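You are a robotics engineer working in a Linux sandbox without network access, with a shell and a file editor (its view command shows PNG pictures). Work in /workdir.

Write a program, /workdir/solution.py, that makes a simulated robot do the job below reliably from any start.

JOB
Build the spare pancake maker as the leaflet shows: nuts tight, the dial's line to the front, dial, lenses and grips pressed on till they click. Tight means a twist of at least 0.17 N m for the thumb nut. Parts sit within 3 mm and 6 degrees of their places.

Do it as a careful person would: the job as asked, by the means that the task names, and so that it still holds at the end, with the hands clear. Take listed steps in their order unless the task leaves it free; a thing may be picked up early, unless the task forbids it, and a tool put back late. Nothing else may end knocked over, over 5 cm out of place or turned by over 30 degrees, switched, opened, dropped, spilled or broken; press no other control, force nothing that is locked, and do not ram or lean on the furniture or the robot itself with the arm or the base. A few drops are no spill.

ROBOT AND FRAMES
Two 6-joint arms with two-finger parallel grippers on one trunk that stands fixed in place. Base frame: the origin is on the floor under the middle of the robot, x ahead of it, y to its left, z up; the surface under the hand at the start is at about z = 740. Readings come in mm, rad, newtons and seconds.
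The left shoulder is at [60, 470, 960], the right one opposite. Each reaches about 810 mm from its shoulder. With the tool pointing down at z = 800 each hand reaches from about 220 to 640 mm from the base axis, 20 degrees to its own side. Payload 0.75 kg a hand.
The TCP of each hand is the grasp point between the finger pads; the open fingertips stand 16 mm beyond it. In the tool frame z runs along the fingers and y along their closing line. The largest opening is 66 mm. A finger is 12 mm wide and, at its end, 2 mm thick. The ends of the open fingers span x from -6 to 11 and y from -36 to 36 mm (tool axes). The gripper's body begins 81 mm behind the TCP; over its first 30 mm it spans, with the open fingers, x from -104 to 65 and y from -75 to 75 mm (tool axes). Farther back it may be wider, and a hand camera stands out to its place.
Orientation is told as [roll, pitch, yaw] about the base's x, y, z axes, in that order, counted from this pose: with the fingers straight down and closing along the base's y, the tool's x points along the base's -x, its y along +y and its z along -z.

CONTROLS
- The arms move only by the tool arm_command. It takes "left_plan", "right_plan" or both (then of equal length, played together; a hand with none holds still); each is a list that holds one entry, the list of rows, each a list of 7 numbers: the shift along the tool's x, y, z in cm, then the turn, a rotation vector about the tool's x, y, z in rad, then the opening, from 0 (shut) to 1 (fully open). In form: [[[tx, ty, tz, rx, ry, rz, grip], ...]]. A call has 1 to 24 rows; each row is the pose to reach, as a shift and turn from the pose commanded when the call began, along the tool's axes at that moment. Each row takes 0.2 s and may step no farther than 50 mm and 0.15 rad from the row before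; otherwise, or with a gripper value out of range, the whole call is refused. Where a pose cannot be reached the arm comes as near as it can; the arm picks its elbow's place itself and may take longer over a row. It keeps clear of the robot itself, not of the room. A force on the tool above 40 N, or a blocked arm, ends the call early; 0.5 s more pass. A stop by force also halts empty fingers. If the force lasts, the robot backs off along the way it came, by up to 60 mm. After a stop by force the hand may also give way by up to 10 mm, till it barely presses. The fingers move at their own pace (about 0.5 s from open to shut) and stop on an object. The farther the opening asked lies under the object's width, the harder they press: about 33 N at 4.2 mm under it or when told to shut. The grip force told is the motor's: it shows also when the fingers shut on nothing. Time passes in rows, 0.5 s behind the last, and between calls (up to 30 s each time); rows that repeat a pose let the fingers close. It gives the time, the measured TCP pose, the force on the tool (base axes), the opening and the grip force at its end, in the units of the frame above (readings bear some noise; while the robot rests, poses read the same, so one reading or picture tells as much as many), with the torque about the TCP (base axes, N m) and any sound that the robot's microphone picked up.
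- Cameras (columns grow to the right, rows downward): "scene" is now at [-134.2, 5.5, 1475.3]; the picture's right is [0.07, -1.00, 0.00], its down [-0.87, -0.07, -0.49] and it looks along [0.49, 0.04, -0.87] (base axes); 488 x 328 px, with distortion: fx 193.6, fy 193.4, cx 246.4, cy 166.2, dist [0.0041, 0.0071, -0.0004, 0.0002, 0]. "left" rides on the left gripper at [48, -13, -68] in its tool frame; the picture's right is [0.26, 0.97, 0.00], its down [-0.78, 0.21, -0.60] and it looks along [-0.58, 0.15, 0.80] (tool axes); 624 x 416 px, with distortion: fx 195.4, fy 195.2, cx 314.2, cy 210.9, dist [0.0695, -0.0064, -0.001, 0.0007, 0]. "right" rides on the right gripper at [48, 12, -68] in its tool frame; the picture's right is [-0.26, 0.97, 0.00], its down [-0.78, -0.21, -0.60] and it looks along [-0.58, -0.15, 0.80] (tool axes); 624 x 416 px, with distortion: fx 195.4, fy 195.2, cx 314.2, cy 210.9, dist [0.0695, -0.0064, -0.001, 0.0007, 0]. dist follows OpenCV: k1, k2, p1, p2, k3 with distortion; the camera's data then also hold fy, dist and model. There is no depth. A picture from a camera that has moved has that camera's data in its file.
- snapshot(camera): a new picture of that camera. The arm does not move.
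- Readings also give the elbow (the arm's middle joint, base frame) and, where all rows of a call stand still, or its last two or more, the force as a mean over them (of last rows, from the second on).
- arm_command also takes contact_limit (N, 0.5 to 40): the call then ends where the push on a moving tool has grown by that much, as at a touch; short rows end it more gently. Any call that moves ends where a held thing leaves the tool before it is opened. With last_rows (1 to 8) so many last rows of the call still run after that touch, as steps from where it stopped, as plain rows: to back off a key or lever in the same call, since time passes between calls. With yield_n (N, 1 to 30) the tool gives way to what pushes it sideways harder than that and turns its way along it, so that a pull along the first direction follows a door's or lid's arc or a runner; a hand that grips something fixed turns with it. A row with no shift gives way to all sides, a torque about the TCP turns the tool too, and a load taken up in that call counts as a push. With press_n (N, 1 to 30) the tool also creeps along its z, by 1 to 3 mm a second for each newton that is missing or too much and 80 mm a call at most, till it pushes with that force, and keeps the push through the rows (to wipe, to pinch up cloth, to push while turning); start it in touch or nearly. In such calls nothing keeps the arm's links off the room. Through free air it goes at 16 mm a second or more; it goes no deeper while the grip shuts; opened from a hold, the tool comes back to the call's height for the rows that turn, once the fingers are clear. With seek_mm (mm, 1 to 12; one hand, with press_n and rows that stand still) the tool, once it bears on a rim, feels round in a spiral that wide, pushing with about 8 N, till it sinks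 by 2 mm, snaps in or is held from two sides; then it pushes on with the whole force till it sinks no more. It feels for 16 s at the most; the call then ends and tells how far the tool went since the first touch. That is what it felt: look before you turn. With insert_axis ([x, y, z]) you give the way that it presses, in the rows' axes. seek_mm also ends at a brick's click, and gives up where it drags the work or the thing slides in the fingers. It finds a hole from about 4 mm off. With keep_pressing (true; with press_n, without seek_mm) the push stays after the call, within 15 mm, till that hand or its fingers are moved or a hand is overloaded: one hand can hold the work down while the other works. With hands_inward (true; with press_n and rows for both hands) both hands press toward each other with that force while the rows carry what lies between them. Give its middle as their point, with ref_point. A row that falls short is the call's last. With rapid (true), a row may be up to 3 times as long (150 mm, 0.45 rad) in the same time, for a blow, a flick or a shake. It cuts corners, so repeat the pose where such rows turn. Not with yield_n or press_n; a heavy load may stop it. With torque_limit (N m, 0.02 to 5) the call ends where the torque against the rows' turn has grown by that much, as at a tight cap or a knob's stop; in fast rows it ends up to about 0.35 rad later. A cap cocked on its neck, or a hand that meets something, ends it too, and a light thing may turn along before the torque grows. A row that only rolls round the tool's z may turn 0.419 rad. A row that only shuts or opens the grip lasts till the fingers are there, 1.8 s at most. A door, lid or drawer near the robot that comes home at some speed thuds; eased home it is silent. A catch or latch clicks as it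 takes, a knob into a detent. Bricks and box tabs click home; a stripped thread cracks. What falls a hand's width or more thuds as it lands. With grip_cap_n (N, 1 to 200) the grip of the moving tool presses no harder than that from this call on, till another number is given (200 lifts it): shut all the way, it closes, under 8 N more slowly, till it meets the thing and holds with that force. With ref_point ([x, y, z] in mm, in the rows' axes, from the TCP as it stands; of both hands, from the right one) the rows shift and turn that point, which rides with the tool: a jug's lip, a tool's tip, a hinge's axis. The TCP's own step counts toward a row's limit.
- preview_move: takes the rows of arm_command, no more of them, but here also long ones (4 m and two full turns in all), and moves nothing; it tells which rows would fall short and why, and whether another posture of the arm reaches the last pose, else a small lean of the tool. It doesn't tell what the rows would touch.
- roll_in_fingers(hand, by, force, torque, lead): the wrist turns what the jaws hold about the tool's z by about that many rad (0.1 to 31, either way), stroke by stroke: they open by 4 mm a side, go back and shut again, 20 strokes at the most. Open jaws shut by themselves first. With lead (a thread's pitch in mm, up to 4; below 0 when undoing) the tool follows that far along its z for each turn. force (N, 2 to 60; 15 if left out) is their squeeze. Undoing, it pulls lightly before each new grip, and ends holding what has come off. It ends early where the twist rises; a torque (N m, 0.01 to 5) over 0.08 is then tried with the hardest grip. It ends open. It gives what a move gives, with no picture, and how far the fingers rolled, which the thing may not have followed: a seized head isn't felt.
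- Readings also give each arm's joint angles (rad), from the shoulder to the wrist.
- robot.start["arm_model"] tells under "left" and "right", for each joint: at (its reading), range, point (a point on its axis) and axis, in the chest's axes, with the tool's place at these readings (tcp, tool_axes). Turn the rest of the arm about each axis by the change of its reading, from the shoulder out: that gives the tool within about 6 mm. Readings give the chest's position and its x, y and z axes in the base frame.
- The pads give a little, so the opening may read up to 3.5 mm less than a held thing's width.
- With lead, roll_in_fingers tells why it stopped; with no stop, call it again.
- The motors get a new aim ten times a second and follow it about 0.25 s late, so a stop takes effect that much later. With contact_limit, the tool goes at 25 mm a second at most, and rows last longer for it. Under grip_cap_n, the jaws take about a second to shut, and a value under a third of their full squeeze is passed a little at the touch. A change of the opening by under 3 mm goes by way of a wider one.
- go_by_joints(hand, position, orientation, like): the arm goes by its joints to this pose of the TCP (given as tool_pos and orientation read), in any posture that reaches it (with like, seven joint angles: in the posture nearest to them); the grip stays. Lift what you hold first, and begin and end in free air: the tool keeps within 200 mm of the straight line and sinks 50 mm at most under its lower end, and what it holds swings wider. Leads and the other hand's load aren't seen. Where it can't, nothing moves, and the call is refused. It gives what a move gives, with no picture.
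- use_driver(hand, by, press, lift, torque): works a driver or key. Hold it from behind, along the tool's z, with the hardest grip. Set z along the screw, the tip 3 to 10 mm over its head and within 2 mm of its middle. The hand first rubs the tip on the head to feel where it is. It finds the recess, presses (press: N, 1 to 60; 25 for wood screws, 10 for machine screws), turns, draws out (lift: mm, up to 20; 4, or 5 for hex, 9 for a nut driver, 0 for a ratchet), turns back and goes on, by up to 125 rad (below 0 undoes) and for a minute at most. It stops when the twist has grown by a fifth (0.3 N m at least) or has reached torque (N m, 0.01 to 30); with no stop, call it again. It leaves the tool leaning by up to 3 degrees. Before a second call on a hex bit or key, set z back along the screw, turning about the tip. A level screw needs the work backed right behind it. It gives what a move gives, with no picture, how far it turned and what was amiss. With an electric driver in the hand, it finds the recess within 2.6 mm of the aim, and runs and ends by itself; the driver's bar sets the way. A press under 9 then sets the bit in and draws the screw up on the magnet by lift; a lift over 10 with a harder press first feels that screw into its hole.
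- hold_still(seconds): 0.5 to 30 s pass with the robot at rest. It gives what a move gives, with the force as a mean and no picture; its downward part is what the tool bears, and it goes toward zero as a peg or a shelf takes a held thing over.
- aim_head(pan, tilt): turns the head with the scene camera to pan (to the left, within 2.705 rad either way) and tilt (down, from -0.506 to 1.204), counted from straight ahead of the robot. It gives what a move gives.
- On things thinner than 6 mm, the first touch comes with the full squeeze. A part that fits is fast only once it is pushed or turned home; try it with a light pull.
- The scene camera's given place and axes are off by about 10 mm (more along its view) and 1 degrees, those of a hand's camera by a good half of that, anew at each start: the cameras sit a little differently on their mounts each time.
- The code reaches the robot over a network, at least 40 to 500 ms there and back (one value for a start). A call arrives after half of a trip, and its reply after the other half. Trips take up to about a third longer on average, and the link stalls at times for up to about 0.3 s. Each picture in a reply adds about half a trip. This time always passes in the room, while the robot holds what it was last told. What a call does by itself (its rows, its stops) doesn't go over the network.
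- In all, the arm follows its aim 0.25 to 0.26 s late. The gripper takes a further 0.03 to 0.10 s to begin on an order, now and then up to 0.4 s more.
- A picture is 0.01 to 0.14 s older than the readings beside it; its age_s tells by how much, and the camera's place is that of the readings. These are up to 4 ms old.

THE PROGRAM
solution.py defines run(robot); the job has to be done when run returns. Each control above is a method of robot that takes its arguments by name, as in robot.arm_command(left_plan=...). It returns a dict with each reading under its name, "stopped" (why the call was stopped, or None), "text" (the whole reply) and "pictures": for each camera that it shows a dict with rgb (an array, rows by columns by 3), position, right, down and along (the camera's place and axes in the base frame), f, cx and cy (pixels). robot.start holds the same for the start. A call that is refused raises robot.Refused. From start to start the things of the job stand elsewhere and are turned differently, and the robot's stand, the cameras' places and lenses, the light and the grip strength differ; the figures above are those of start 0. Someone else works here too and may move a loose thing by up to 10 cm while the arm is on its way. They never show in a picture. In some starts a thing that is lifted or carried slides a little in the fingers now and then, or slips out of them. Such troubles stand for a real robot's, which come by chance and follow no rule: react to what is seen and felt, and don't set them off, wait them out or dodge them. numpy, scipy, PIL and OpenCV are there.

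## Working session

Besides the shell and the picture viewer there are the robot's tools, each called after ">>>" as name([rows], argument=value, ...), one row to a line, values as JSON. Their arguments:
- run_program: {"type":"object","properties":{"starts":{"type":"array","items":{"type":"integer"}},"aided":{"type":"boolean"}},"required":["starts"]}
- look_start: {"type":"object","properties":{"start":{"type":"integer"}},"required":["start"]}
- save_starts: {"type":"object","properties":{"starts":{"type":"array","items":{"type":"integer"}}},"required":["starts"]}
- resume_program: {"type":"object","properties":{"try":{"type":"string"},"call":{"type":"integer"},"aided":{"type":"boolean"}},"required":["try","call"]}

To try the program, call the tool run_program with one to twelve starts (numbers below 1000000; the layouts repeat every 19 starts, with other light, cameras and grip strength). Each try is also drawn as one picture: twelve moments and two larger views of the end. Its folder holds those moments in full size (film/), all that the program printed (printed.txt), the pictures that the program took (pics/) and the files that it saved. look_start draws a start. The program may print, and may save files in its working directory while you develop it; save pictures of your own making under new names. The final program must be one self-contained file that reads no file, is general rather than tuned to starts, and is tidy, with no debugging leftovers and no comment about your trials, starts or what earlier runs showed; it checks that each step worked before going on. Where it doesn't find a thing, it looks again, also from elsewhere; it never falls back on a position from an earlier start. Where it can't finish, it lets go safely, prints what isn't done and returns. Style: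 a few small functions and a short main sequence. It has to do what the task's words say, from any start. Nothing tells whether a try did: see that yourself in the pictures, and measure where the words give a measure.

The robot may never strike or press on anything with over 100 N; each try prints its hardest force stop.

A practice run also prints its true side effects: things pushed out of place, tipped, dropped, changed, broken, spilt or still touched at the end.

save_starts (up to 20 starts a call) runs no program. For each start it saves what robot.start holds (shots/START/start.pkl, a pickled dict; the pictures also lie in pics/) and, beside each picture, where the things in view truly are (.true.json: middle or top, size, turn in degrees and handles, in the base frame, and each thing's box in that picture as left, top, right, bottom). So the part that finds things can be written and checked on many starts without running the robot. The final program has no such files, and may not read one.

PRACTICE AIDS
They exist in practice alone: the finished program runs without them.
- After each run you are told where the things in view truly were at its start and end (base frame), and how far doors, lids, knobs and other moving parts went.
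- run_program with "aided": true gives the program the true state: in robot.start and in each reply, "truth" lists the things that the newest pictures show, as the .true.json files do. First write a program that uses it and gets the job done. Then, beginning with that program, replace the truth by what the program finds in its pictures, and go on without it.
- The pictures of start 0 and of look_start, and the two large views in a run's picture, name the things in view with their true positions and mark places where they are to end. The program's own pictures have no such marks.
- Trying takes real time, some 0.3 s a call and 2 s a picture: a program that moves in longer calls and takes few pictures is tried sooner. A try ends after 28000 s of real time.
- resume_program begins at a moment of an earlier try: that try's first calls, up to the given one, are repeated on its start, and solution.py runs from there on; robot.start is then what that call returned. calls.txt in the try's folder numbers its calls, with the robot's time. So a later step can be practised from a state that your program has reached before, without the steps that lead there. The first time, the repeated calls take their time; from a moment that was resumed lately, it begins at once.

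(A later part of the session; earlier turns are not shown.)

>>> run_program(starts=[97,100,101,102,105,107,108,111,112,113])

```text
start 97: the program ran to its end; ended at 1668 s after 863 calls; force stops 0; side effects: none; picture: runs/030_start97/film.png
truly, at the start (base frame, mm): pancake maker housing middle [503.0, 19.0, 769.0], turned -98.0 degrees; thermostat middle [404.0, 236.0, 760.0], turned -22.0 degrees; heat fuse middle [400.0, 177.0, 748.0], turned 134.0 degrees; control cover middle [309.0, 294.0, 758.0], turned 56.0 degrees; heat shield middle [592.0, 241.0, 752.0], turned -83.0 degrees; insulator middle [354.0, -149.0, 753.0], turned 91.0 degrees; insulator middle [395.0, -252.0, 753.0], turned 145.0 degrees; insulator middle [409.0, -375.0, 753.0], turned 117.0 degrees; heating element middle [496.0, 428.0, 764.0], turned -64.0 degrees; hot plate middle [557.0, -281.0, 755.0], turned -92.0 degrees; heat dial middle [287.0, 205.0, 748.0], turned -91.0 degrees; red lens middle [334.0, 147.0, 748.0], turned -116.0 degrees; green lens middle [274.0, 105.0, 748.0], turned -97.0 degrees; thumb nut middle [314.0, -2.0, 747.0], turned -62.0 degrees; handle grip middle [422.0, -133.0, 757.0], turned -59.0 degrees; thumb nut middle [335.0, -96.0, 747.0], turned 179.0 degrees
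truly, at the end (base frame, mm): pancake maker housing middle [317.0, 92.0, 769.0], turned -146.0 degrees; control cover middle [264.0, 170.0, 768.0], turned -146.0 degrees; hot plate middle [335.0, 66.0, 797.0], turned -145.0 degrees; heat dial middle [263.0, 170.0, 787.0], turned -146.0 degrees; red lens middle [294.0, 190.0, 786.0], turned 152.0 degrees; thumb nut middle [355.0, 172.0, 794.0], turned 16.0 degrees; handle grip middle [428.0, 131.0, 804.0], turned -33.0 degrees; thumb nut middle [315.0, -40.0, 794.0], turned -27.0 degrees; handle grip middle [242.0, 2.0, 804.0], turned 81.0 degrees; element rest middle [507.0, 433.0, 750.0], turned -64.0 degrees
Setback: an arm halted: stopped in row 7 (right hand): the held thing left the tool; the commanded pose is now the measured one
Setback: the plate does not sit right
The pancake maker is built.

start 100: the program ran to its end; ended at 1856 s after 965 calls; force stops 0; side effects: none; picture: runs/030_start100/film.png
truly, at the start (base frame, mm): pancake maker housing middle [561.0, 49.0, 769.0], turned -98.0 degrees; thermostat middle [421.0, 249.0, 760.0], turned 152.0 degrees; heat fuse middle [364.0, 184.0, 748.0], turned -135.0 degrees; control cover middle [349.0, 392.0, 758.0], turned 123.0 degrees; heat shield middle [564.0, 269.0, 752.0], turned -83.0 degrees; insulator middle [357.0, -337.0, 753.0], turned 91.0 degrees; insulator middle [362.0, -261.0, 753.0], turned -5.0 degrees; insulator middle [436.0, -180.0, 753.0], turned -103.0 degrees; heating element middle [647.0, 446.0, 764.0], turned -88.0 degrees; hot plate middle [581.0, -228.0, 755.0], turned -92.0 degrees; heat dial middle [436.0, 399.0, 748.0], turned -139.0 degrees; red lens middle [320.0, 149.0, 748.0],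 turned -71.0 degrees; green lens middle [392.0, 108.0, 748.0], turned -69.0 degrees; thumb nut middle [344.0, 55.0, 747.0], turned 145.0 degrees; handle grip middle [340.0, -127.0, 757.0], turned -111.0 degrees; thumb nut middle [358.0, -26.0, 747.0], turned 23.0 degrees
truly, at the end (base frame, mm): pancake maker housing middle [355.0, 133.0, 769.0], turned -156.0 degrees; control cover middle [317.0, 219.0, 768.0], turned -156.0 degrees; hot plate middle [368.0, 105.0, 797.0], turned -156.0 degrees; heat dial middle [317.0, 219.0, 787.0], turned -157.0 degrees; red lens middle [350.0, 234.0, 786.0], turned -86.0 degrees; thumb nut middle [407.0, 205.0, 794.0], turned -108.0 degrees; handle grip middle [265.0, 59.0, 804.0], turned 74.0 degrees; thumb nut middle [330.0, 3.0, 794.0], turned -22.0 degrees; handle grip middle [471.0, 151.0, 804.0], turned -25.0 degrees; element rest middle [660.0, 446.0, 750.0], turned -88.0 degrees
The pancake maker is built.

start 101: the program ran to its end; ended at 3837 s after 1664 calls; force stops 0; side effects: none; picture: runs/030_start101/film.png
truly, at the start (base frame, mm): pancake maker housing middle [520.0, 1.0, 769.0], turned -90.0 degrees; thermostat middle [479.0, 375.0, 760.0], turned 79.0 degrees; heat fuse middle [382.0, 276.0, 748.0], turned 9.0 degrees; control cover middle [369.0, 369.0, 758.0], turned 88.0 degrees; heat shield middle [673.0, 232.0, 752.0], turned 92.0 degrees; insulator middle [370.0, -345.0, 753.0], turned -172.0 degrees; insulator middle [484.0, -132.0, 753.0], turned -98.0 degrees; insulator middle [322.0, -73.0, 753.0], turned 145.0 degrees; heating element middle [602.0, 432.0, 764.0], turned -81.0 degrees; hot plate middle [551.0, -325.0, 755.0], turned 108.0 degrees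; heat dial middle [404.0, 137.0, 748.0], turned -110.0 degrees; red lens middle [429.0, 244.0, 748.0], turned 43.0 degrees; green lens middle [471.0, 122.0, 748.0], turned -100.0 degrees; thumb nut middle [328.0, 40.0, 747.0], turned -106.0 degrees; handle grip middle [393.0, -133.0, 757.0], turned -89.0 degrees; thumb nut middle [324.0, -11.0, 747.0], turned -101.0 degrees
truly, at the end (base frame, mm): pancake maker housing middle [359.0, 148.0, 769.0], turned -148.0 degrees; control cover middle [309.0, 227.0, 768.0], turned -148.0 degrees; hot plate middle [377.0, 121.0, 797.0], turned 32.0 degrees; heat dial middle [309.0, 227.0, 787.0], turned -147.0 degrees; handle grip middle [410.0, -370.0, 757.0], turned -131.0 degrees; handle grip middle [372.0, -291.0, 757.0], turned -83.0 degrees; element rest middle [614.0, 434.0, 750.0], turned -81.0 degrees
Setback: an arm halted: stopped in row 15 (left hand): the held thing left the tool; the commanded pose is now the measured one
Setback: not found: nut
Setback: not found: nut
Setback: the shield does not go in
Setback: the plate has slipped
Setback: an arm halted: stopped in row 1 (left hand): the held thing left the tool; the commanded pose is now the measured one
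Setback: an arm halted: stopped in row 14 (left hand): the held thing left the tool; the commanded pose is now the measured one
Setback: the housing is not where it was
Setback: an arm halted: stopped in row 9 (left hand): the held thing left the tool; the commanded pose is now the measured one
Setback: an arm halted: stopped in row 9 (left hand): the held thing left the tool; the commanded pose is now the measured one
Setback: the nut is not where it was
Setback: not found: nut
Setback: not found: nut
Setback: the nut is not where it was
Setback: not found: nut
Setback: not found: nut
Setback: not found: nut
Setback: the nut is not where it was
Setback: not found: nut
Not done: nut, nut, grip, grip

start 102: the program ran to its end; ended at 2118 s after 988 calls; force stops 7, the hardest at 49 N; side effects: none; picture: runs/030_start102/film.png
truly, at the start (base frame, mm): pancake maker housing middle [500.0, -20.0, 769.0], turned -94.0 degrees; thermostat middle [383.0, 242.0, 760.0], turned 162.0 degrees; heat fuse middle [366.0, 116.0, 748.0], turned -175.0 degrees; control cover middle [310.0, 353.0, 758.0], turned -93.0 degrees; heat shield middle [581.0, 225.0, 752.0], turned 64.0 degrees; insulator middle [321.0, -283.0, 753.0], turned 85.0 degrees; insulator middle [633.0, -172.0, 753.0], turned 162.0 degrees; insulator middle [378.0, -396.0, 753.0], turned 148.0 degrees; heating element middle [500.0, 413.0, 764.0], turned -93.0 degrees; hot plate middle [557.0, -320.0, 755.0], turned 5.0 degrees; heat dial middle [307.0, 206.0, 748.0], turned 135.0 degrees; red lens middle [272.0, 137.0, 748.0], turned 113.0 degrees; green lens middle [393.0, 175.0, 748.0], turned 4.0 degrees; thumb nut middle [331.0, 27.0, 747.0], turned -71.0 degrees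; handle grip middle [272.0, -89.0, 757.0], turned -96.0 degrees; thumb nut middle [294.0, -38.0, 747.0], turned 64.0 degrees
truly, at the end (base frame, mm): pancake maker housing middle [351.0, 72.0, 769.0], turned -130.0 degrees; control cover middle [278.0, 133.0, 768.0], turned -130.0 degrees; hot plate middle [375.0, 52.0, 797.0], turned 50.0 degrees; heat dial middle [278.0, 132.0, 787.0], turned -129.0 degrees; red lens middle [302.0, 160.0, 786.0], turned -5.0 degrees; green lens middle [255.0, 105.0, 786.0], turned 119.0 degrees; thumb nut middle [365.0, 160.0, 794.0], turned 32.0 degrees; handle grip middle [303.0, -35.0, 804.0], turned 42.0 degrees; thumb nut middle [385.0, -55.0, 794.0], turned -134.0 degrees; handle grip middle [447.0, 139.0, 804.0], turned -153.0 degrees; element rest middle [512.0, 413.0, 750.0], turned -93.0 degrees
Setback: the plate does not sit right
Setback: the grip is not where it was
Setback: an arm halted: stopped in row 3 (right hand): the force on the tool passed its limit at 49 N (the readings are from after the stop); the commanded pose is now the measured one
Setback: an arm halted: stopped in row 5 (right hand): the force on the tool passed its limit at 44 N (the readings are from after the stop); the commanded pose is now the measured one
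Setback: the grip is not where it was
Setback: an arm halted: stopped in row 5 (right hand): the force on the tool passed its limit at 42 N (the readings are from after the stop); the commanded pose is now the measured one
Setback: an arm halted: stopped in row 4 (right hand): the force on the tool passed its limit at 40 N (the readings are from after the stop); the commanded pose is now the measured one
Setback: an arm halted: stopped in row 5 (right hand): the force on the tool passed its limit at 40 N (the readings are from after the stop); the commanded pose is now the measured one
Setback: an arm halted: stopped in row 4 (right hand): the force on the tool passed its limit at 46 N (the readings are from after the stop); the commanded pose is now the measured one
Setback: an arm halted: stopped in row 6 (right hand): the force on the tool passed its limit at 40 N (the readings are from after the stop); the commanded pose is now the measured one
The pancake maker is built.

start 105: the program ran to its end; ended at 1695 s after 835 calls; force stops 0; side effects: none; picture: runs/030_start105/film.png
truly, at the start (base frame, mm): pancake maker housing middle [465.0, 36.0, 769.0], turned -91.0 degrees; thermostat middle [389.0, 189.0, 760.0], turned -20.0 degrees; heat fuse middle [417.0, 384.0, 748.0], turned 9.0 degrees; control cover middle [330.0, 290.0, 758.0], turned 159.0 degrees; heat shield middle [537.0, 257.0, 752.0], turned -94.0 degrees; insulator middle [370.0, -132.0, 753.0], turned 66.0 degrees; insulator middle [582.0, -107.0, 753.0], turned 75.0 degrees; insulator middle [505.0, -167.0, 753.0], turned -90.0 degrees; heating element middle [538.0, 441.0, 764.0], turned -104.0 degrees; hot plate middle [542.0, -364.0, 755.0], turned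 -74.0 degrees; heat dial middle [329.0, 176.0, 748.0], turned 178.0 degrees; red lens middle [278.0, 152.0, 748.0], turned -95.0 degrees; green lens middle [284.0, 84.0, 748.0], turned -128.0 degrees; thumb nut middle [298.0, 26.0, 747.0], turned 165.0 degrees; handle grip middle [370.0, -207.0, 757.0], turned -60.0 degrees; thumb nut middle [295.0, -98.0, 747.0], turned 57.0 degrees
truly, at the end (base frame, mm): pancake maker housing middle [355.0, 20.0, 769.0], turned -99.0 degrees; control cover middle [263.0, 35.0, 768.0], turned -99.0 degrees; hot plate middle [387.0, 14.0, 797.0], turned -99.0 degrees; heat dial middle [263.0, 34.0, 787.0], turned -99.0 degrees; red lens middle [268.0, 71.0, 786.0], turned 165.0 degrees; green lens middle [257.0, 0.0, 786.0], turned -127.0 degrees; thumb nut middle [323.0, 103.0, 794.0], turned 56.0 degrees; handle grip middle [404.0, 126.0, 804.0], turned 20.0 degrees; thumb nut middle [450.0, -72.0, 794.0], turned -134.0 degrees; handle grip middle [369.0, -97.0, 804.0], turned 74.0 degrees; element rest middle [550.0, 438.0, 750.0], turned -104.0 degrees
The pancake maker is built.

start 107: the program ran to its end; ended at 1648 s after 765 calls; force stops 0; side effects: none; picture: runs/030_start107/film.png
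truly, at the start (base frame, mm): pancake maker housing middle [491.0, 96.0, 769.0], turned -91.0 degrees; thermostat middle [326.0, 547.0, 760.0], turned 46.0 degrees; heat fuse middle [404.0, 521.0, 748.0], turned -164.0 degrees; control cover middle [329.0, 371.0, 758.0], turned -99.0 degrees; heat shield middle [535.0, 344.0, 752.0], turned -95.0 degrees; insulator middle [277.0, 100.0, 753.0], turned -165.0 degrees; insulator middle [415.0, -220.0, 753.0], turned -62.0 degrees; insulator middle [392.0, -59.0, 753.0], turned 141.0 degrees; heating element middle [546.0, 536.0, 764.0], turned -58.0 degrees; hot plate middle [654.0, -224.0, 755.0], turned 168.0 degrees; heat dial middle [416.0, 255.0, 748.0], turned -169.0 degrees; red lens middle [334.0, 224.0, 748.0], turned -103.0 degrees; green lens middle [295.0, 213.0, 748.0], turned 115.0 degrees; thumb nut middle [332.0, 91.0, 747.0], turned -86.0 degrees; handle grip middle [405.0, -121.0, 757.0], turned -74.0 degrees; thumb nut middle [275.0, 32.0, 747.0], turned -77.0 degrees
truly, at the end (base frame, mm): pancake maker housing middle [365.0, 187.0, 769.0], turned -147.0 degrees; control cover middle [314.0, 266.0, 768.0], turned -147.0 degrees; hot plate middle [381.0, 160.0, 797.0], turned 33.0 degrees; heat dial middle [314.0, 266.0, 787.0], turned -148.0 degrees; red lens middle [344.0, 285.0, 786.0], turned -114.0 degrees; thumb nut middle [405.0, 265.0, 794.0], turned -4.0 degrees; handle grip middle [286.0, 99.0, 804.0], turned 101.0 degrees; thumb nut middle [359.0, 54.0, 794.0], turned 164.0 degrees; handle grip middle [476.0, 221.0, 804.0], turned -127.0 degrees; element rest middle [557.0, 542.0, 750.0], turned -58.0 degrees
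The pancake maker is built.

start 108: the program ran to its end; ended at 1662 s after 831 calls; force stops 0; side effects: none; picture: runs/030_start108/film.png
truly, at the start (base frame, mm): pancake maker housing middle [514.0, 25.0, 769.0], turned -90.0 degrees; thermostat middle [385.0, 172.0, 760.0], turned -105.0 degrees; heat fuse middle [372.0, 299.0, 748.0], turned 137.0 degrees; control cover middle [346.0, 396.0, 758.0], turned -91.0 degrees; heat shield middle [555.0, 249.0, 752.0], turned -82.0 degrees; insulator middle [339.0, -316.0, 753.0], turned 92.0 degrees; insulator middle [262.0, -244.0, 753.0], turned 11.0 degrees; insulator middle [279.0, -308.0, 753.0], turned -151.0 degrees; heating element middle [582.0, 443.0, 764.0], turned -68.0 degrees; hot plate middle [495.0, -289.0, 755.0], turned -87.0 degrees; heat dial middle [309.0, 289.0, 748.0], turned -107.0 degrees; red lens middle [307.0, 79.0, 748.0], turned 14.0 degrees; green lens middle [337.0, 22.0, 748.0], turned -63.0 degrees; thumb nut middle [321.0, -43.0, 747.0], turned -71.0 degrees; handle grip middle [278.0, -191.0, 757.0], turned -87.0 degrees; thumb nut middle [309.0, -120.0, 747.0], turned 114.0 degrees
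truly, at the end (base frame, mm): pancake maker housing middle [326.0, 60.0, 769.0], turned -145.0 degrees; control cover middle [272.0, 137.0, 768.0], turned -145.0 degrees; hot plate middle [344.0, 33.0, 797.0], turned -145.0 degrees; heat dial middle [272.0, 136.0, 787.0], turned -145.0 degrees; red lens middle [302.0, 158.0, 786.0], turned -77.0 degrees; thumb nut middle [363.0, 140.0, 794.0], turned -155.0 degrees; handle grip middle [251.0, -31.0, 804.0], turned 111.0 degrees; thumb nut middle [325.0, -73.0, 794.0], turned -74.0 degrees; handle grip middle [437.0, 97.0, 804.0], turned 142.0 degrees; element rest middle [593.0, 447.0, 750.0], turned -68.0 degrees
Setback: an arm halted: stopped in row 7 (left hand): the held thing left the tool; the commanded pose is now the measured one
Setback: the shield has slipped
Setback: an arm halted: stopped in row 1 (left hand): the held thing left the tool; the commanded pose is now the measured one
The pancake maker is built.

start 111: the program ran to its end; ended at 1884 s after 1001 calls; force stops 0; side effects: none; picture: runs/030_start111/film.png
truly, at the start (base frame, mm): pancake maker housing middle [563.0, 59.0, 769.0], turned -88.0 degrees; thermostat middle [509.0, 460.0, 760.0], turned -59.0 degrees; heat fuse middle [433.0, 216.0, 748.0], turned 85.0 degrees; control cover middle [351.0, 386.0, 758.0], turned -44.0 degrees; heat shield middle [597.0, 267.0, 752.0], turned -101.0 degrees; insulator middle [366.0, 48.0, 753.0], turned 114.0 degrees; insulator middle [419.0, -83.0, 753.0], turned -119.0 degrees; insulator middle [344.0, -286.0, 753.0], turned 100.0 degrees; heating element middle [649.0, 460.0, 764.0], turned -74.0 degrees; hot plate middle [549.0, -290.0, 755.0], turned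 76.0 degrees; heat dial middle [471.0, 362.0, 748.0], turned -93.0 degrees; red lens middle [458.0, 260.0, 748.0], turned 174.0 degrees; green lens middle [376.0, 108.0, 748.0], turned -106.0 degrees; thumb nut middle [483.0, -80.0, 747.0], turned 88.0 degrees; handle grip middle [343.0, -75.0, 757.0], turned -124.0 degrees; thumb nut middle [370.0, -13.0, 747.0], turned -104.0 degrees
truly, at the end (base frame, mm): pancake maker housing middle [362.0, 195.0, 769.0], turned -151.0 degrees; control cover middle [317.0, 277.0, 768.0], turned -151.0 degrees; hot plate middle [378.0, 166.0, 797.0], turned 29.0 degrees; heat dial middle [317.0, 277.0, 787.0], turned -151.0 degrees; thumb nut middle [348.0, 63.0, 794.0], turned 55.0 degrees; handle grip middle [279.0, 111.0, 804.0], turned 24.0 degrees; thumb nut middle [407.0, 271.0, 794.0], turned -121.0 degrees; handle grip middle [477.0, 221.0, 804.0], turned -80.0 degrees; element rest middle [661.0, 463.0, 750.0], turned -74.0 degrees
Setback: the cover is not where it was
Setback: the plate does not sit right
The pancake maker is built.

start 112: the program ran to its end; ended at 1837 s after 958 calls; force stops 0; side effects: none; picture: runs/030_start112/film.png
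truly, at the start (base frame, mm): pancake maker housing middle [553.0, 52.0, 769.0], turned -105.0 degrees; thermostat middle [425.0, 420.0, 760.0], turned 165.0 degrees; heat fuse middle [441.0, 220.0, 748.0], turned -37.0 degrees; control cover middle [334.0, 366.0, 758.0], turned -108.0 degrees; heat shield middle [595.0, 287.0, 752.0], turned -97.0 degrees; insulator middle [326.0, -35.0, 753.0], turned 110.0 degrees; insulator middle [438.0, -246.0, 753.0], turned -10.0 degrees; insulator middle [361.0, -337.0, 753.0], turned -168.0 degrees; heating element middle [592.0, 479.0, 764.0], turned -111.0 degrees; hot plate middle [599.0, -221.0, 755.0], turned -88.0 degrees; heat dial middle [436.0, 317.0, 748.0], turned 9.0 degrees; red lens middle [487.0, 288.0, 748.0], turned -126.0 degrees; green lens middle [362.0, 77.0, 748.0], turned -100.0 degrees; thumb nut middle [367.0, 35.0, 747.0], turned -159.0 degrees; handle grip middle [370.0, -110.0, 757.0], turned -92.0 degrees; thumb nut middle [420.0, -174.0, 747.0], turned -115.0 degrees
truly, at the end (base frame, mm): pancake maker housing middle [345.0, 181.0, 769.0], turned -158.0 degrees; control cover middle [311.0, 268.0, 768.0], turned -158.0 degrees; hot plate middle [357.0, 151.0, 797.0], turned -158.0 degrees; heat dial middle [310.0, 268.0, 787.0], turned -158.0 degrees; red lens middle [344.0, 282.0, 786.0], turned 101.0 degrees; green lens middle [277.0, 255.0, 786.0], turned 81.0 degrees; thumb nut middle [399.0, 251.0, 794.0], turned -107.0 degrees; handle grip middle [462.0, 193.0, 804.0], turned 88.0 degrees; thumb nut middle [314.0, 52.0, 794.0], turned 108.0 degrees; handle grip middle [252.0, 110.0, 804.0], turned 87.0 degrees; element rest middle [604.0, 475.0, 750.0], turned -111.0 degrees
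Setback: an arm halted: stopped in row 1 (left hand): the held thing left the tool; the commanded pose is now the measured one
The pancake maker is built.

start 113: the program ran to its end; ended at 1739 s after 884 calls; force stops 0; side effects: none; picture: runs/030_start113/film.png
truly, at the start (base frame, mm): pancake maker housing middle [513.0, 17.0, 769.0], turned -89.0 degrees; thermostat middle [415.0, 171.0, 760.0], turned -8.0 degrees; heat fuse middle [534.0, 517.0, 748.0], turned -35.0 degrees; control cover middle [308.0, 221.0, 758.0], turned -95.0 degrees; heat shield middle [583.0, 214.0, 752.0], turned -98.0 degrees; insulator middle [285.0, -50.0, 753.0], turned 2.0 degrees; insulator middle [372.0, -208.0, 753.0], turned 13.0 degrees; insulator middle [303.0, -296.0, 753.0], turned -32.0 degrees; heating element middle [547.0, 394.0, 764.0], turned -96.0 degrees; hot plate middle [539.0, -285.0, 755.0], turned -95.0 degrees; heat dial middle [355.0, 324.0, 748.0], turned -86.0 degrees; red lens middle [270.0, 87.0, 748.0], turned -159.0 degrees; green lens middle [321.0, 128.0, 748.0], turned -115.0 degrees; thumb nut middle [301.0, 2.0, 747.0], turned 31.0 degrees; handle grip middle [374.0, -143.0, 757.0], turned 104.0 degrees; thumb nut middle [355.0, 8.0, 747.0], turned -90.0 degrees
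truly, at the end (base frame, mm): pancake maker housing middle [365.0, 116.0, 769.0], turned -138.0 degrees; control cover middle [303.0, 186.0, 768.0], turned -138.0 degrees; hot plate middle [386.0, 92.0, 797.0], turned 42.0 degrees; heat dial middle [302.0, 186.0, 787.0], turned -139.0 degrees; red lens middle [330.0, 210.0, 786.0], turned 20.0 degrees; green lens middle [276.0, 162.0, 786.0], turned 31.0 degrees; thumb nut middle [380.0, -16.0, 794.0], turned -142.0 degrees; handle grip middle [301.0, 17.0, 804.0], turned -98.0 degrees; thumb nut middle [393.0, 200.0, 794.0], turned -55.0 degrees; handle grip middle [470.0, 167.0, 804.0], turned 36.0 degrees; element rest middle [560.0, 393.0, 750.0], turned -96.0 degrees
Setback: an arm halted: stopped in row 10 (left hand): the held thing left the tool; the commanded pose is now the measured one
Setback: the plate is not where it was
The pancake maker is built.
```

```bash
cd /workdir; cat sheet.py zoom.py; ls runs/030_start101 runs/030_start101/film; head -5 runs/030_start101/calls.txt; grep -n -i -E "left the tool|thud|heard" runs/030_start101/calls.txt | head -20
```

```text
"""sheet.py RUN START a b [step] [cols] [crop] -> v/a.png contact sheet of the program's pictures"""
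import sys,glob,cv2,numpy as np,re,os
run,st=sys.argv[1:3]; d=f'runs/{run}_start{st}'
calls=[l.split() for l in open(d+'/calls.txt')]; snaps=[c for c in calls if 'snapshot' in c]
fs=sorted(glob.glob(d+'/pics/*.png'),key=lambda f:int(os.path.basename(f).split('_')[0])); fs=[f for f in fs if not os.path.basename(f).startswith('000')]
if ',' in sys.argv[3]: idx=[int(x) for x in sys.argv[3].split(',') if x]
else: idx=list(range(int(sys.argv[3]),int(sys.argv[4])+1,int(sys.argv[5]) if len(sys.argv)>5 else 1))
W=int(os.environ.get('W',260)); C=int(os.environ.get('C',6)); crop=eval(os.environ.get('CROP','(130,20,500,330)'))
tiles=[]
for k in idx:
    if k>len(fs): break
    im=cv2.imread(fs[k-1])[crop[1]:crop[3],crop[0]:crop[2]]; im=cv2.resize(im,(W,int(W*im.shape[0]/im.shape[1])),interpolation=cv2.INTER_AREA if W<im.shape[1] else cv2.INTER_CUBIC)
    cv2.putText(im,f'{k} c{snaps[k-1][0]} {float(snaps[k-1][1]):.0f}s {os.path.basename(fs[k-1]).split('_')[1][0]}',(2,12),0,.42,(0,255,255),1); tiles.append(im)
while len(tiles)%C: tiles.append(0*tiles[0])
cv2.imwrite(os.environ.get('O','v/a.png'),np.vstack([np.hstack(tiles[i:i+C]) for i in range(0,len(tiles),C)])); print(len(fs),len(snaps))
"""zoom.py RUN START k:x0,y0,x1,y1 ... -> v/a.png"""
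import sys,glob,cv2,numpy as np,os
d=f'runs/{sys.argv[1]}_start{sys.argv[2]}'
fs=sorted([f for f in glob.glob(d+'/pics/*.png') if not os.path.basename(f).startswith('000')],key=lambda f:int(os.path.basename(f).split('_')[0]))
W=int(os.environ.get('W',520)); C=int(os.environ.get('C',3)); T=[]
for a in sys.argv[3:]:
    k,_,b=a.partition(':'); x,y,w=eval(b) if b else (312,180,360)
    im=cv2.imread(fs[int(k)-1]); im=cv2.warpAffine(im,np.array([[W/w,0,W/2-x*W/w],[0,W/w,W*.375-y*W/w]]),(W,W*3//4),flags=cv2.INTER_CUBIC)
    im=(255*(im/255.)**float(os.environ.get('G',.75))).astype(np.uint8); cv2.putText(im,k,(2,14),0,.5,(0,255,255),1); T.append(im)
while len(T)%C: T.append(0*T[0])
cv2.imwrite('v/a.png',np.vstack([np.hstack(T[i:i+C]) for i in range(0,len(T),C)]))
runs/030_start101:
calls.txt
film
film.png
pics
printed.txt
solution.py

runs/030_start101/film:
00_0s.png
01_93s.png
02_160s.png
03_344s.png
04_662s.png
05_1004s.png
06_1238s.png
07_1703s.png
08_2327s.png
09_3019s.png
10_3348s.png
11_3837s.png
1 2.0 s go_by_joints
2 3.9 s go_by_joints
3 8.1 s arm_command
4 8.3 s snapshot
5 18.0 s arm_command
```

View /workdir/runs/030_start101/film.png

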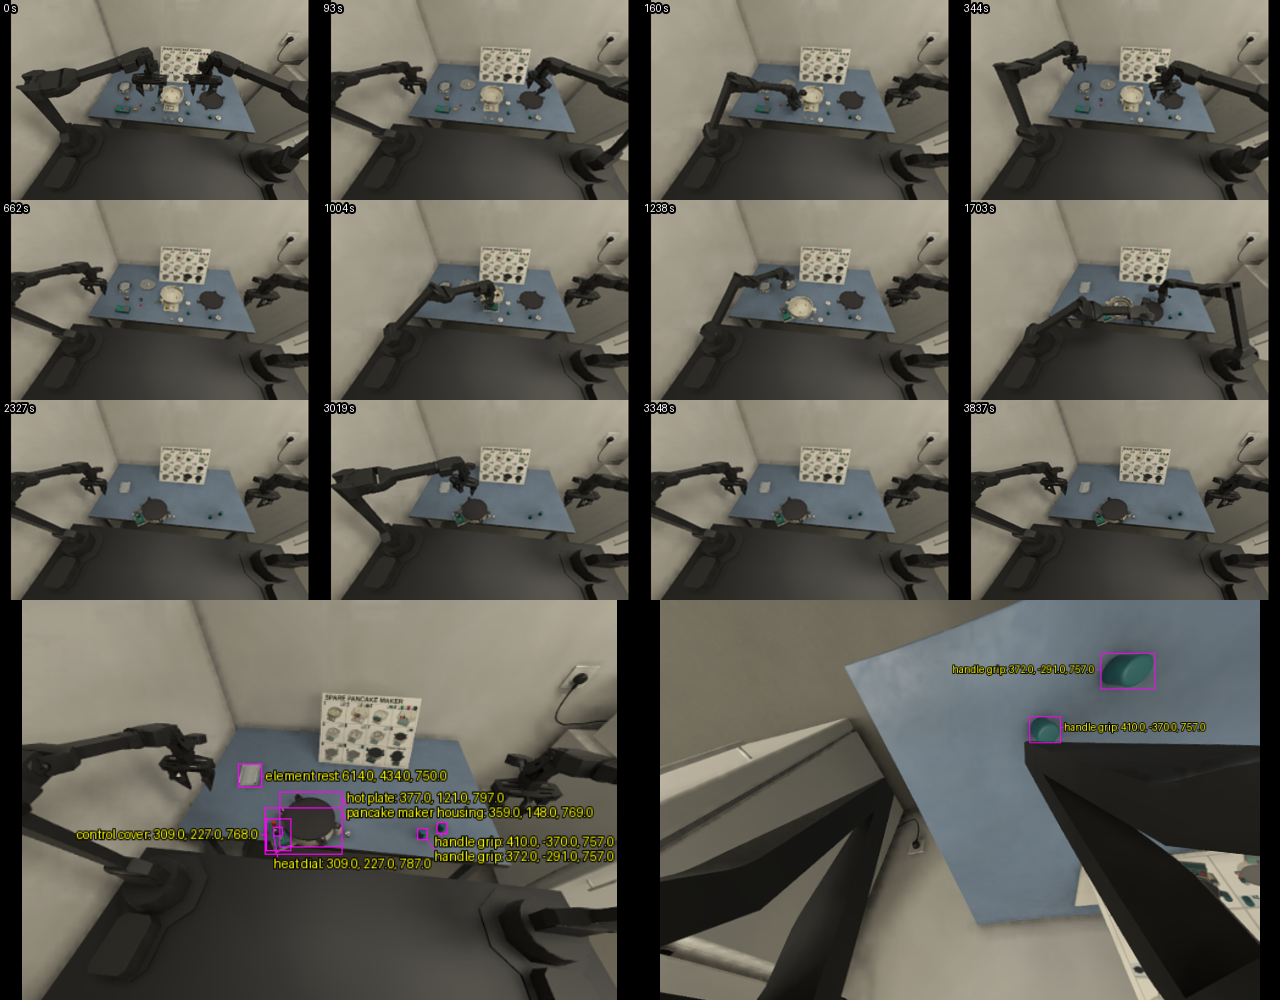

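```bash
cd /workdir; W=210 C=8 CROP="(60,0,564,330)" python sheet.py 030 101 13 76
```

```text
460 460
```

View /workdir/v/a.png

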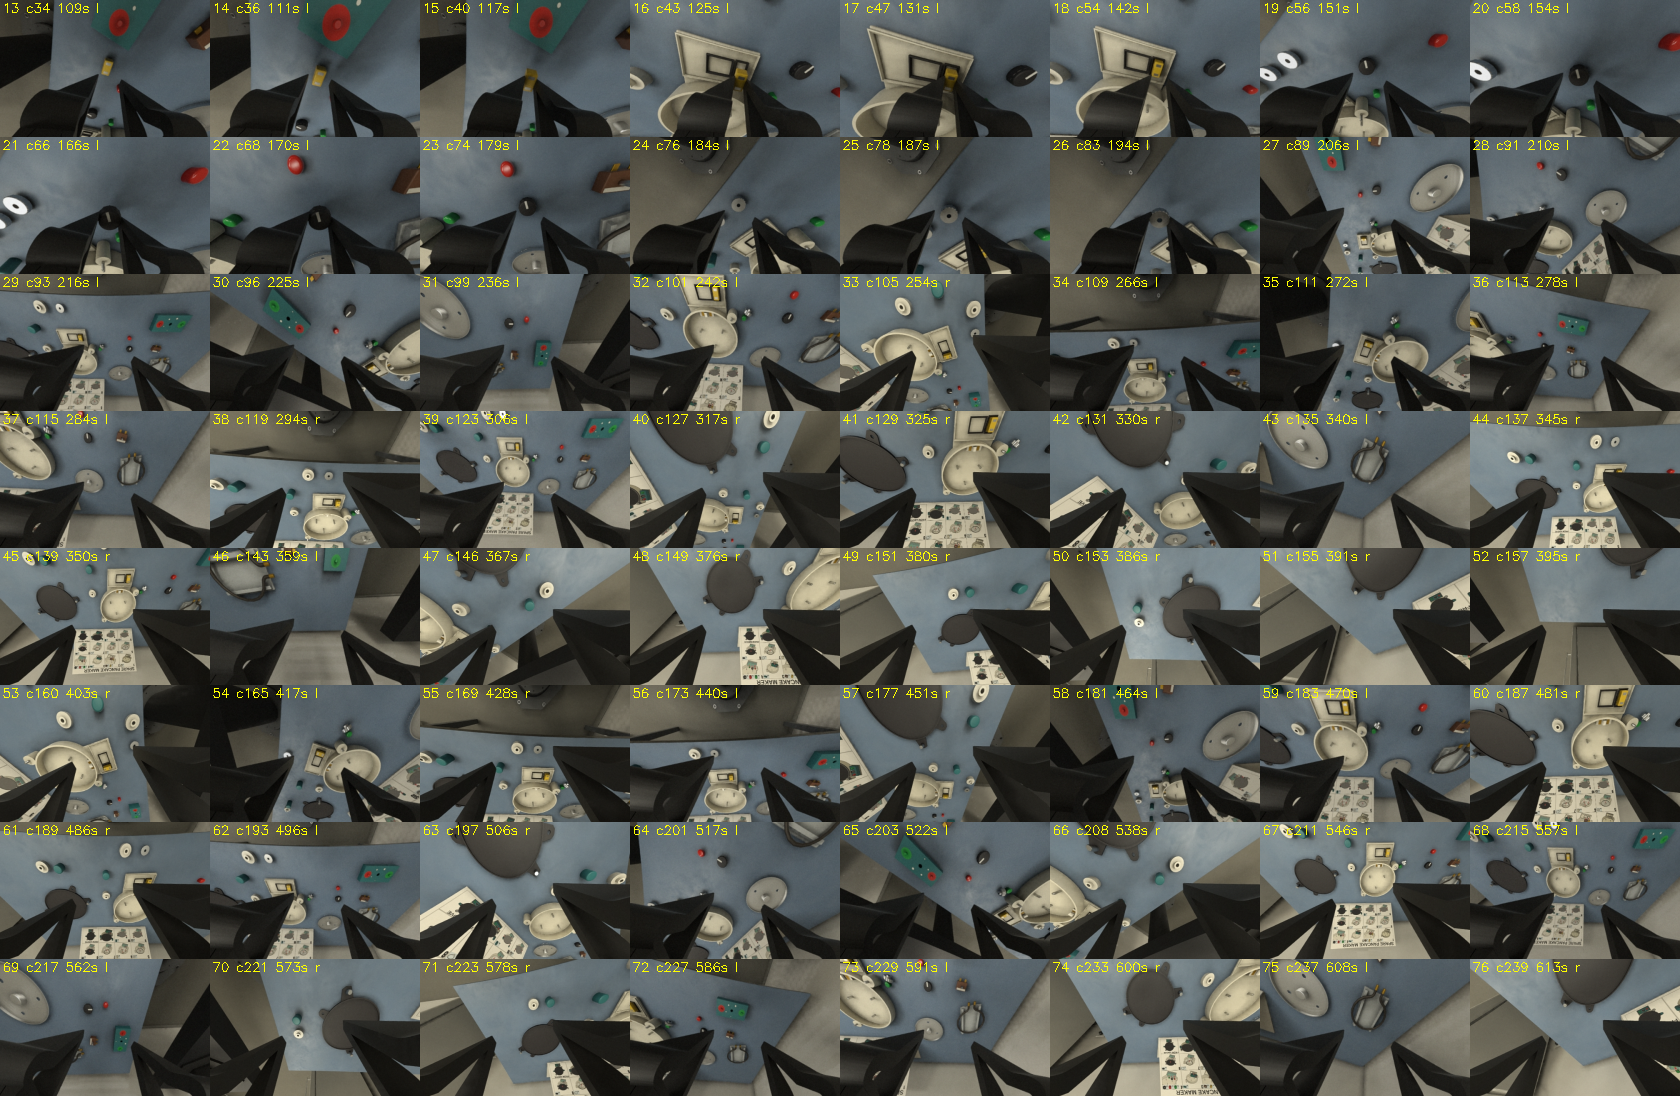

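```bash
cd /workdir; W=420 C=4 python zoom.py 030 101 32:440,120,120 35:290,110,120 41:500,100,120 59:430,110,120 54:300,110,120 30:430,220,140 65:370,230,140 28:230,230,140
```

```text
(no output)
```

View /workdir/v/a.png

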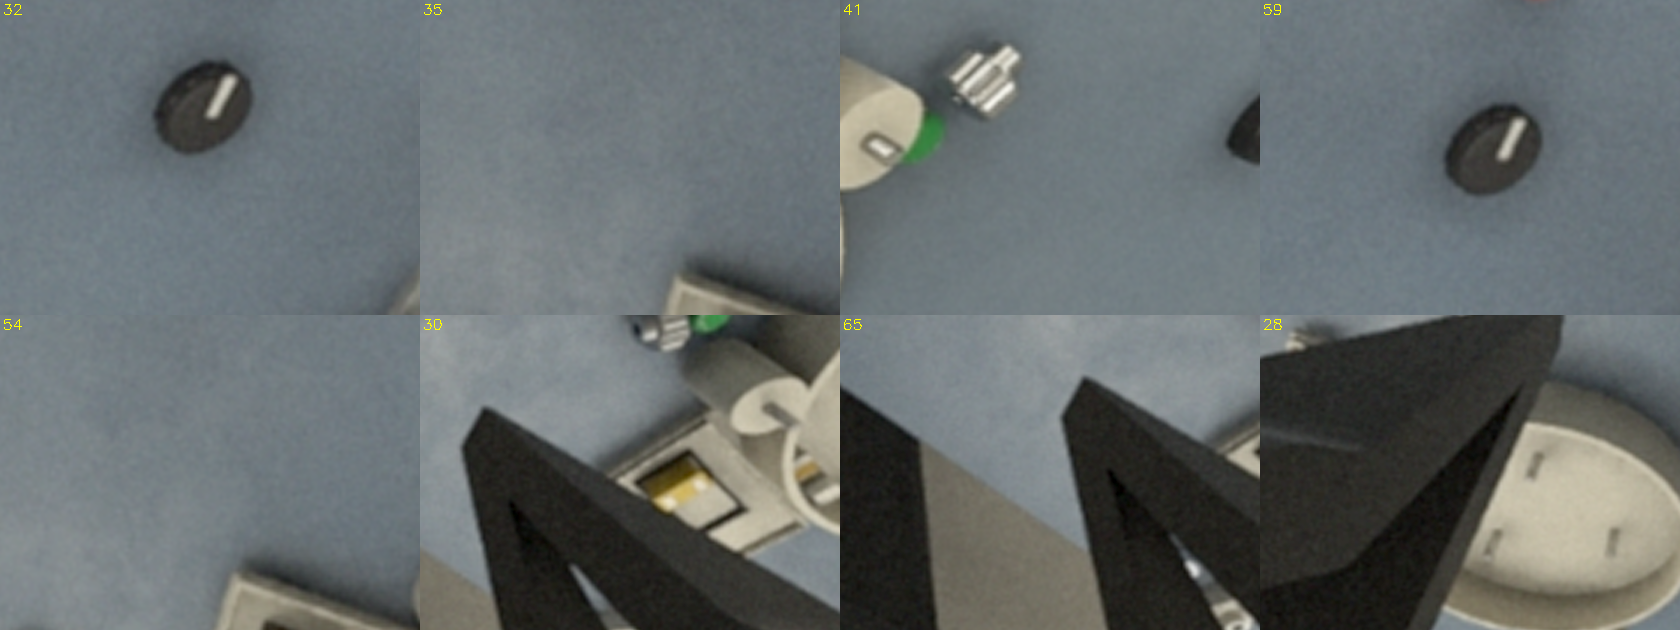

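```bash
cd /workdir; W=210 C=8 CROP="(130,20,500,300)" python sheet.py 030 101 77 220 2
```

```text
460 460
```

View /workdir/v/a.png

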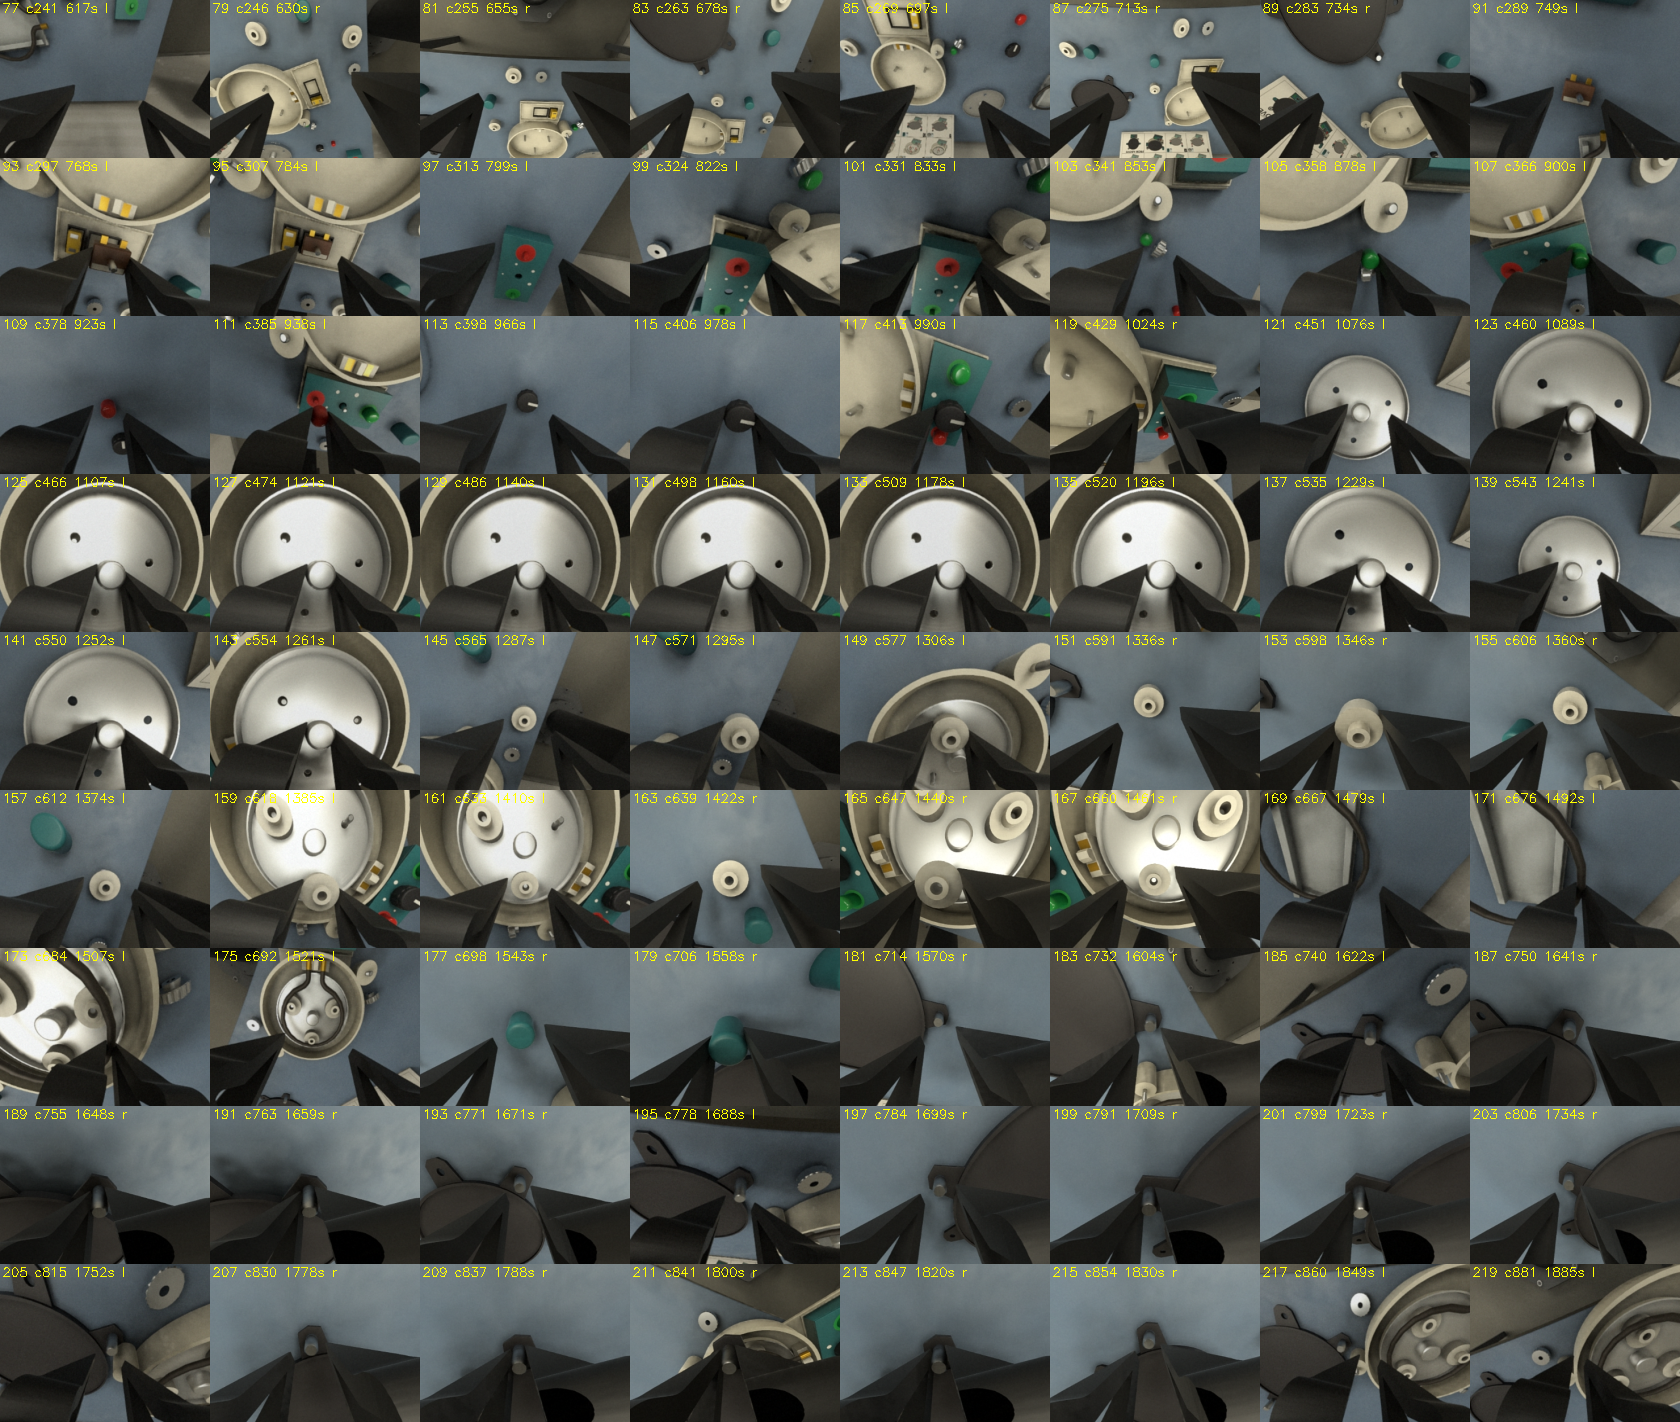

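```bash
cd /workdir; W=210 C=8 CROP="(130,20,500,300)" python sheet.py 030 101 220 283 1
```

```text
460 460
```

View /workdir/v/a.png

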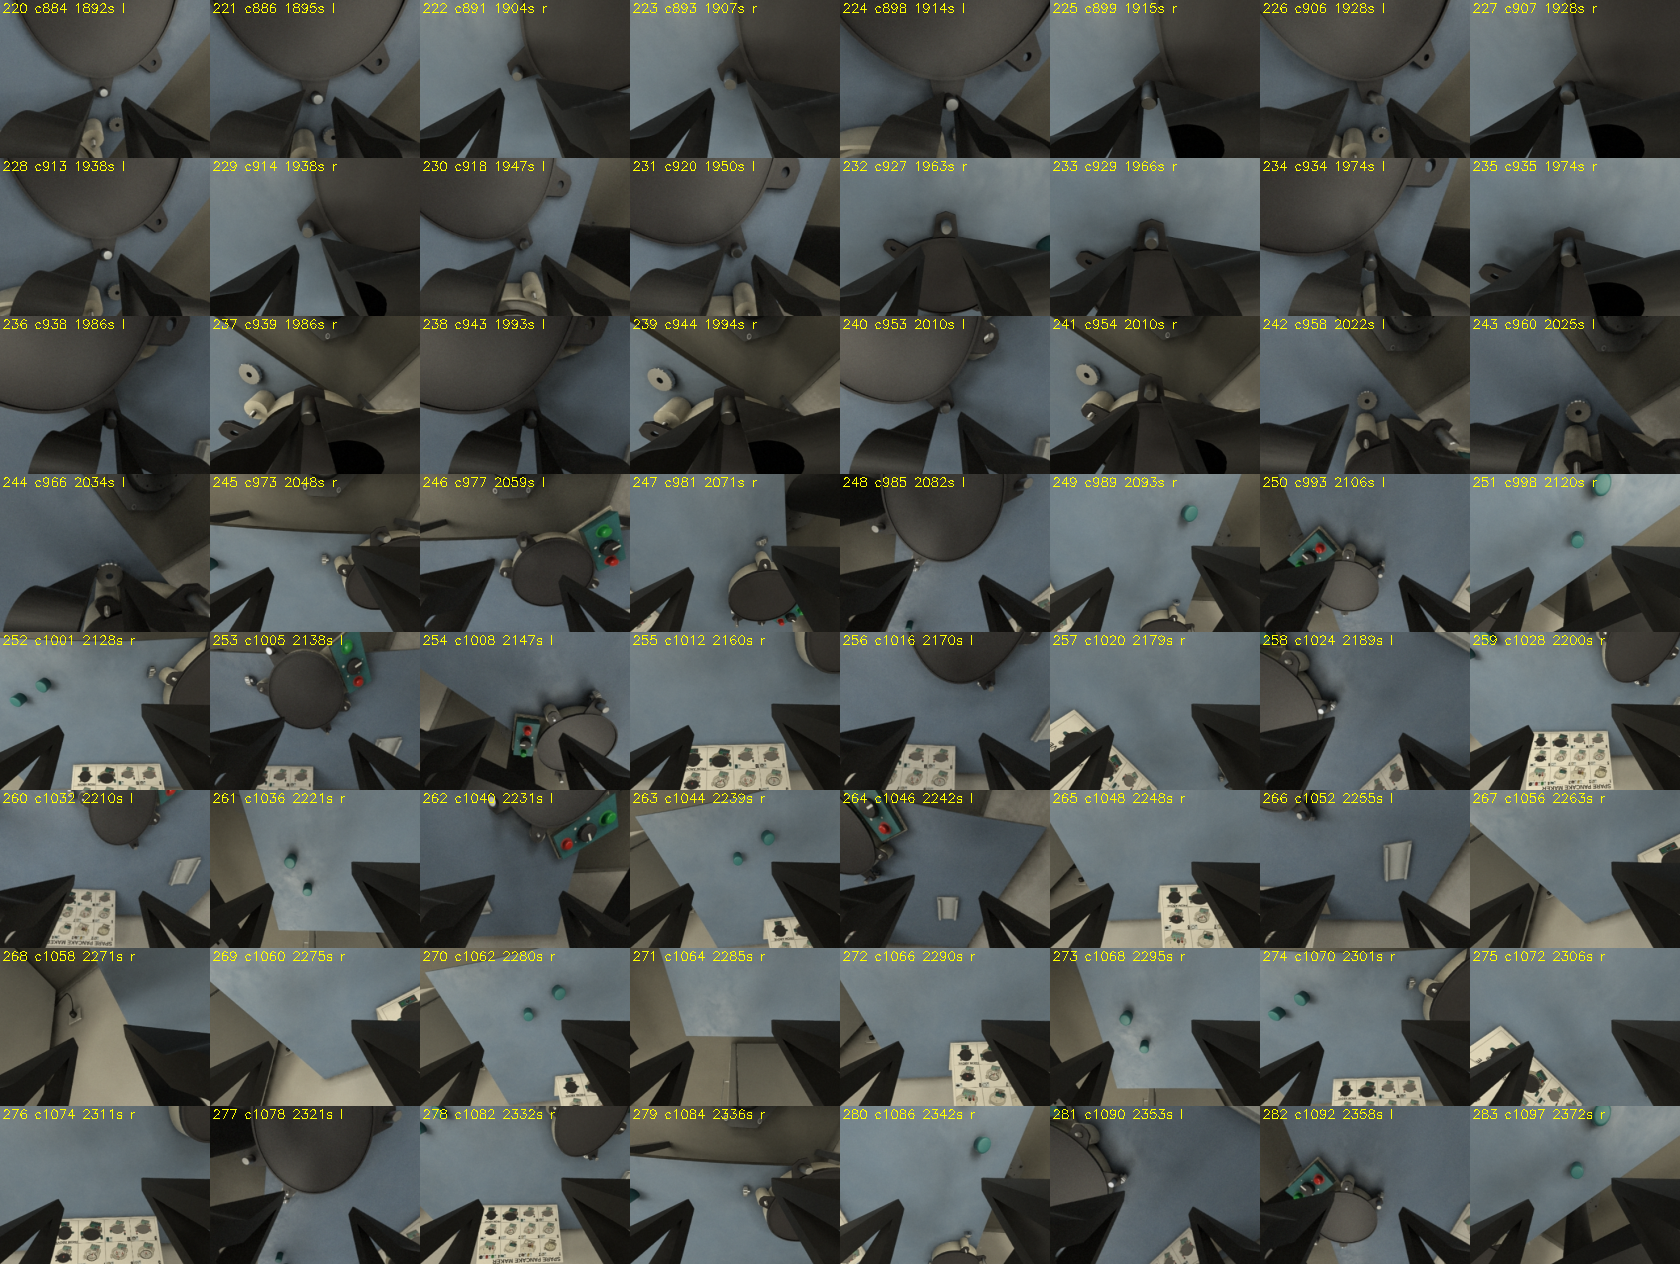

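```bash
cd /workdir; python - <<'E'
import glob
n=len([f for f in glob.glob('runs/030_start102/pics/*.png')])-3
print(n)
E
W=210 C=8 CROP="(130,20,500,300)" python sheet.py 030 102 165 236 1
```

```text
204
204 204
```

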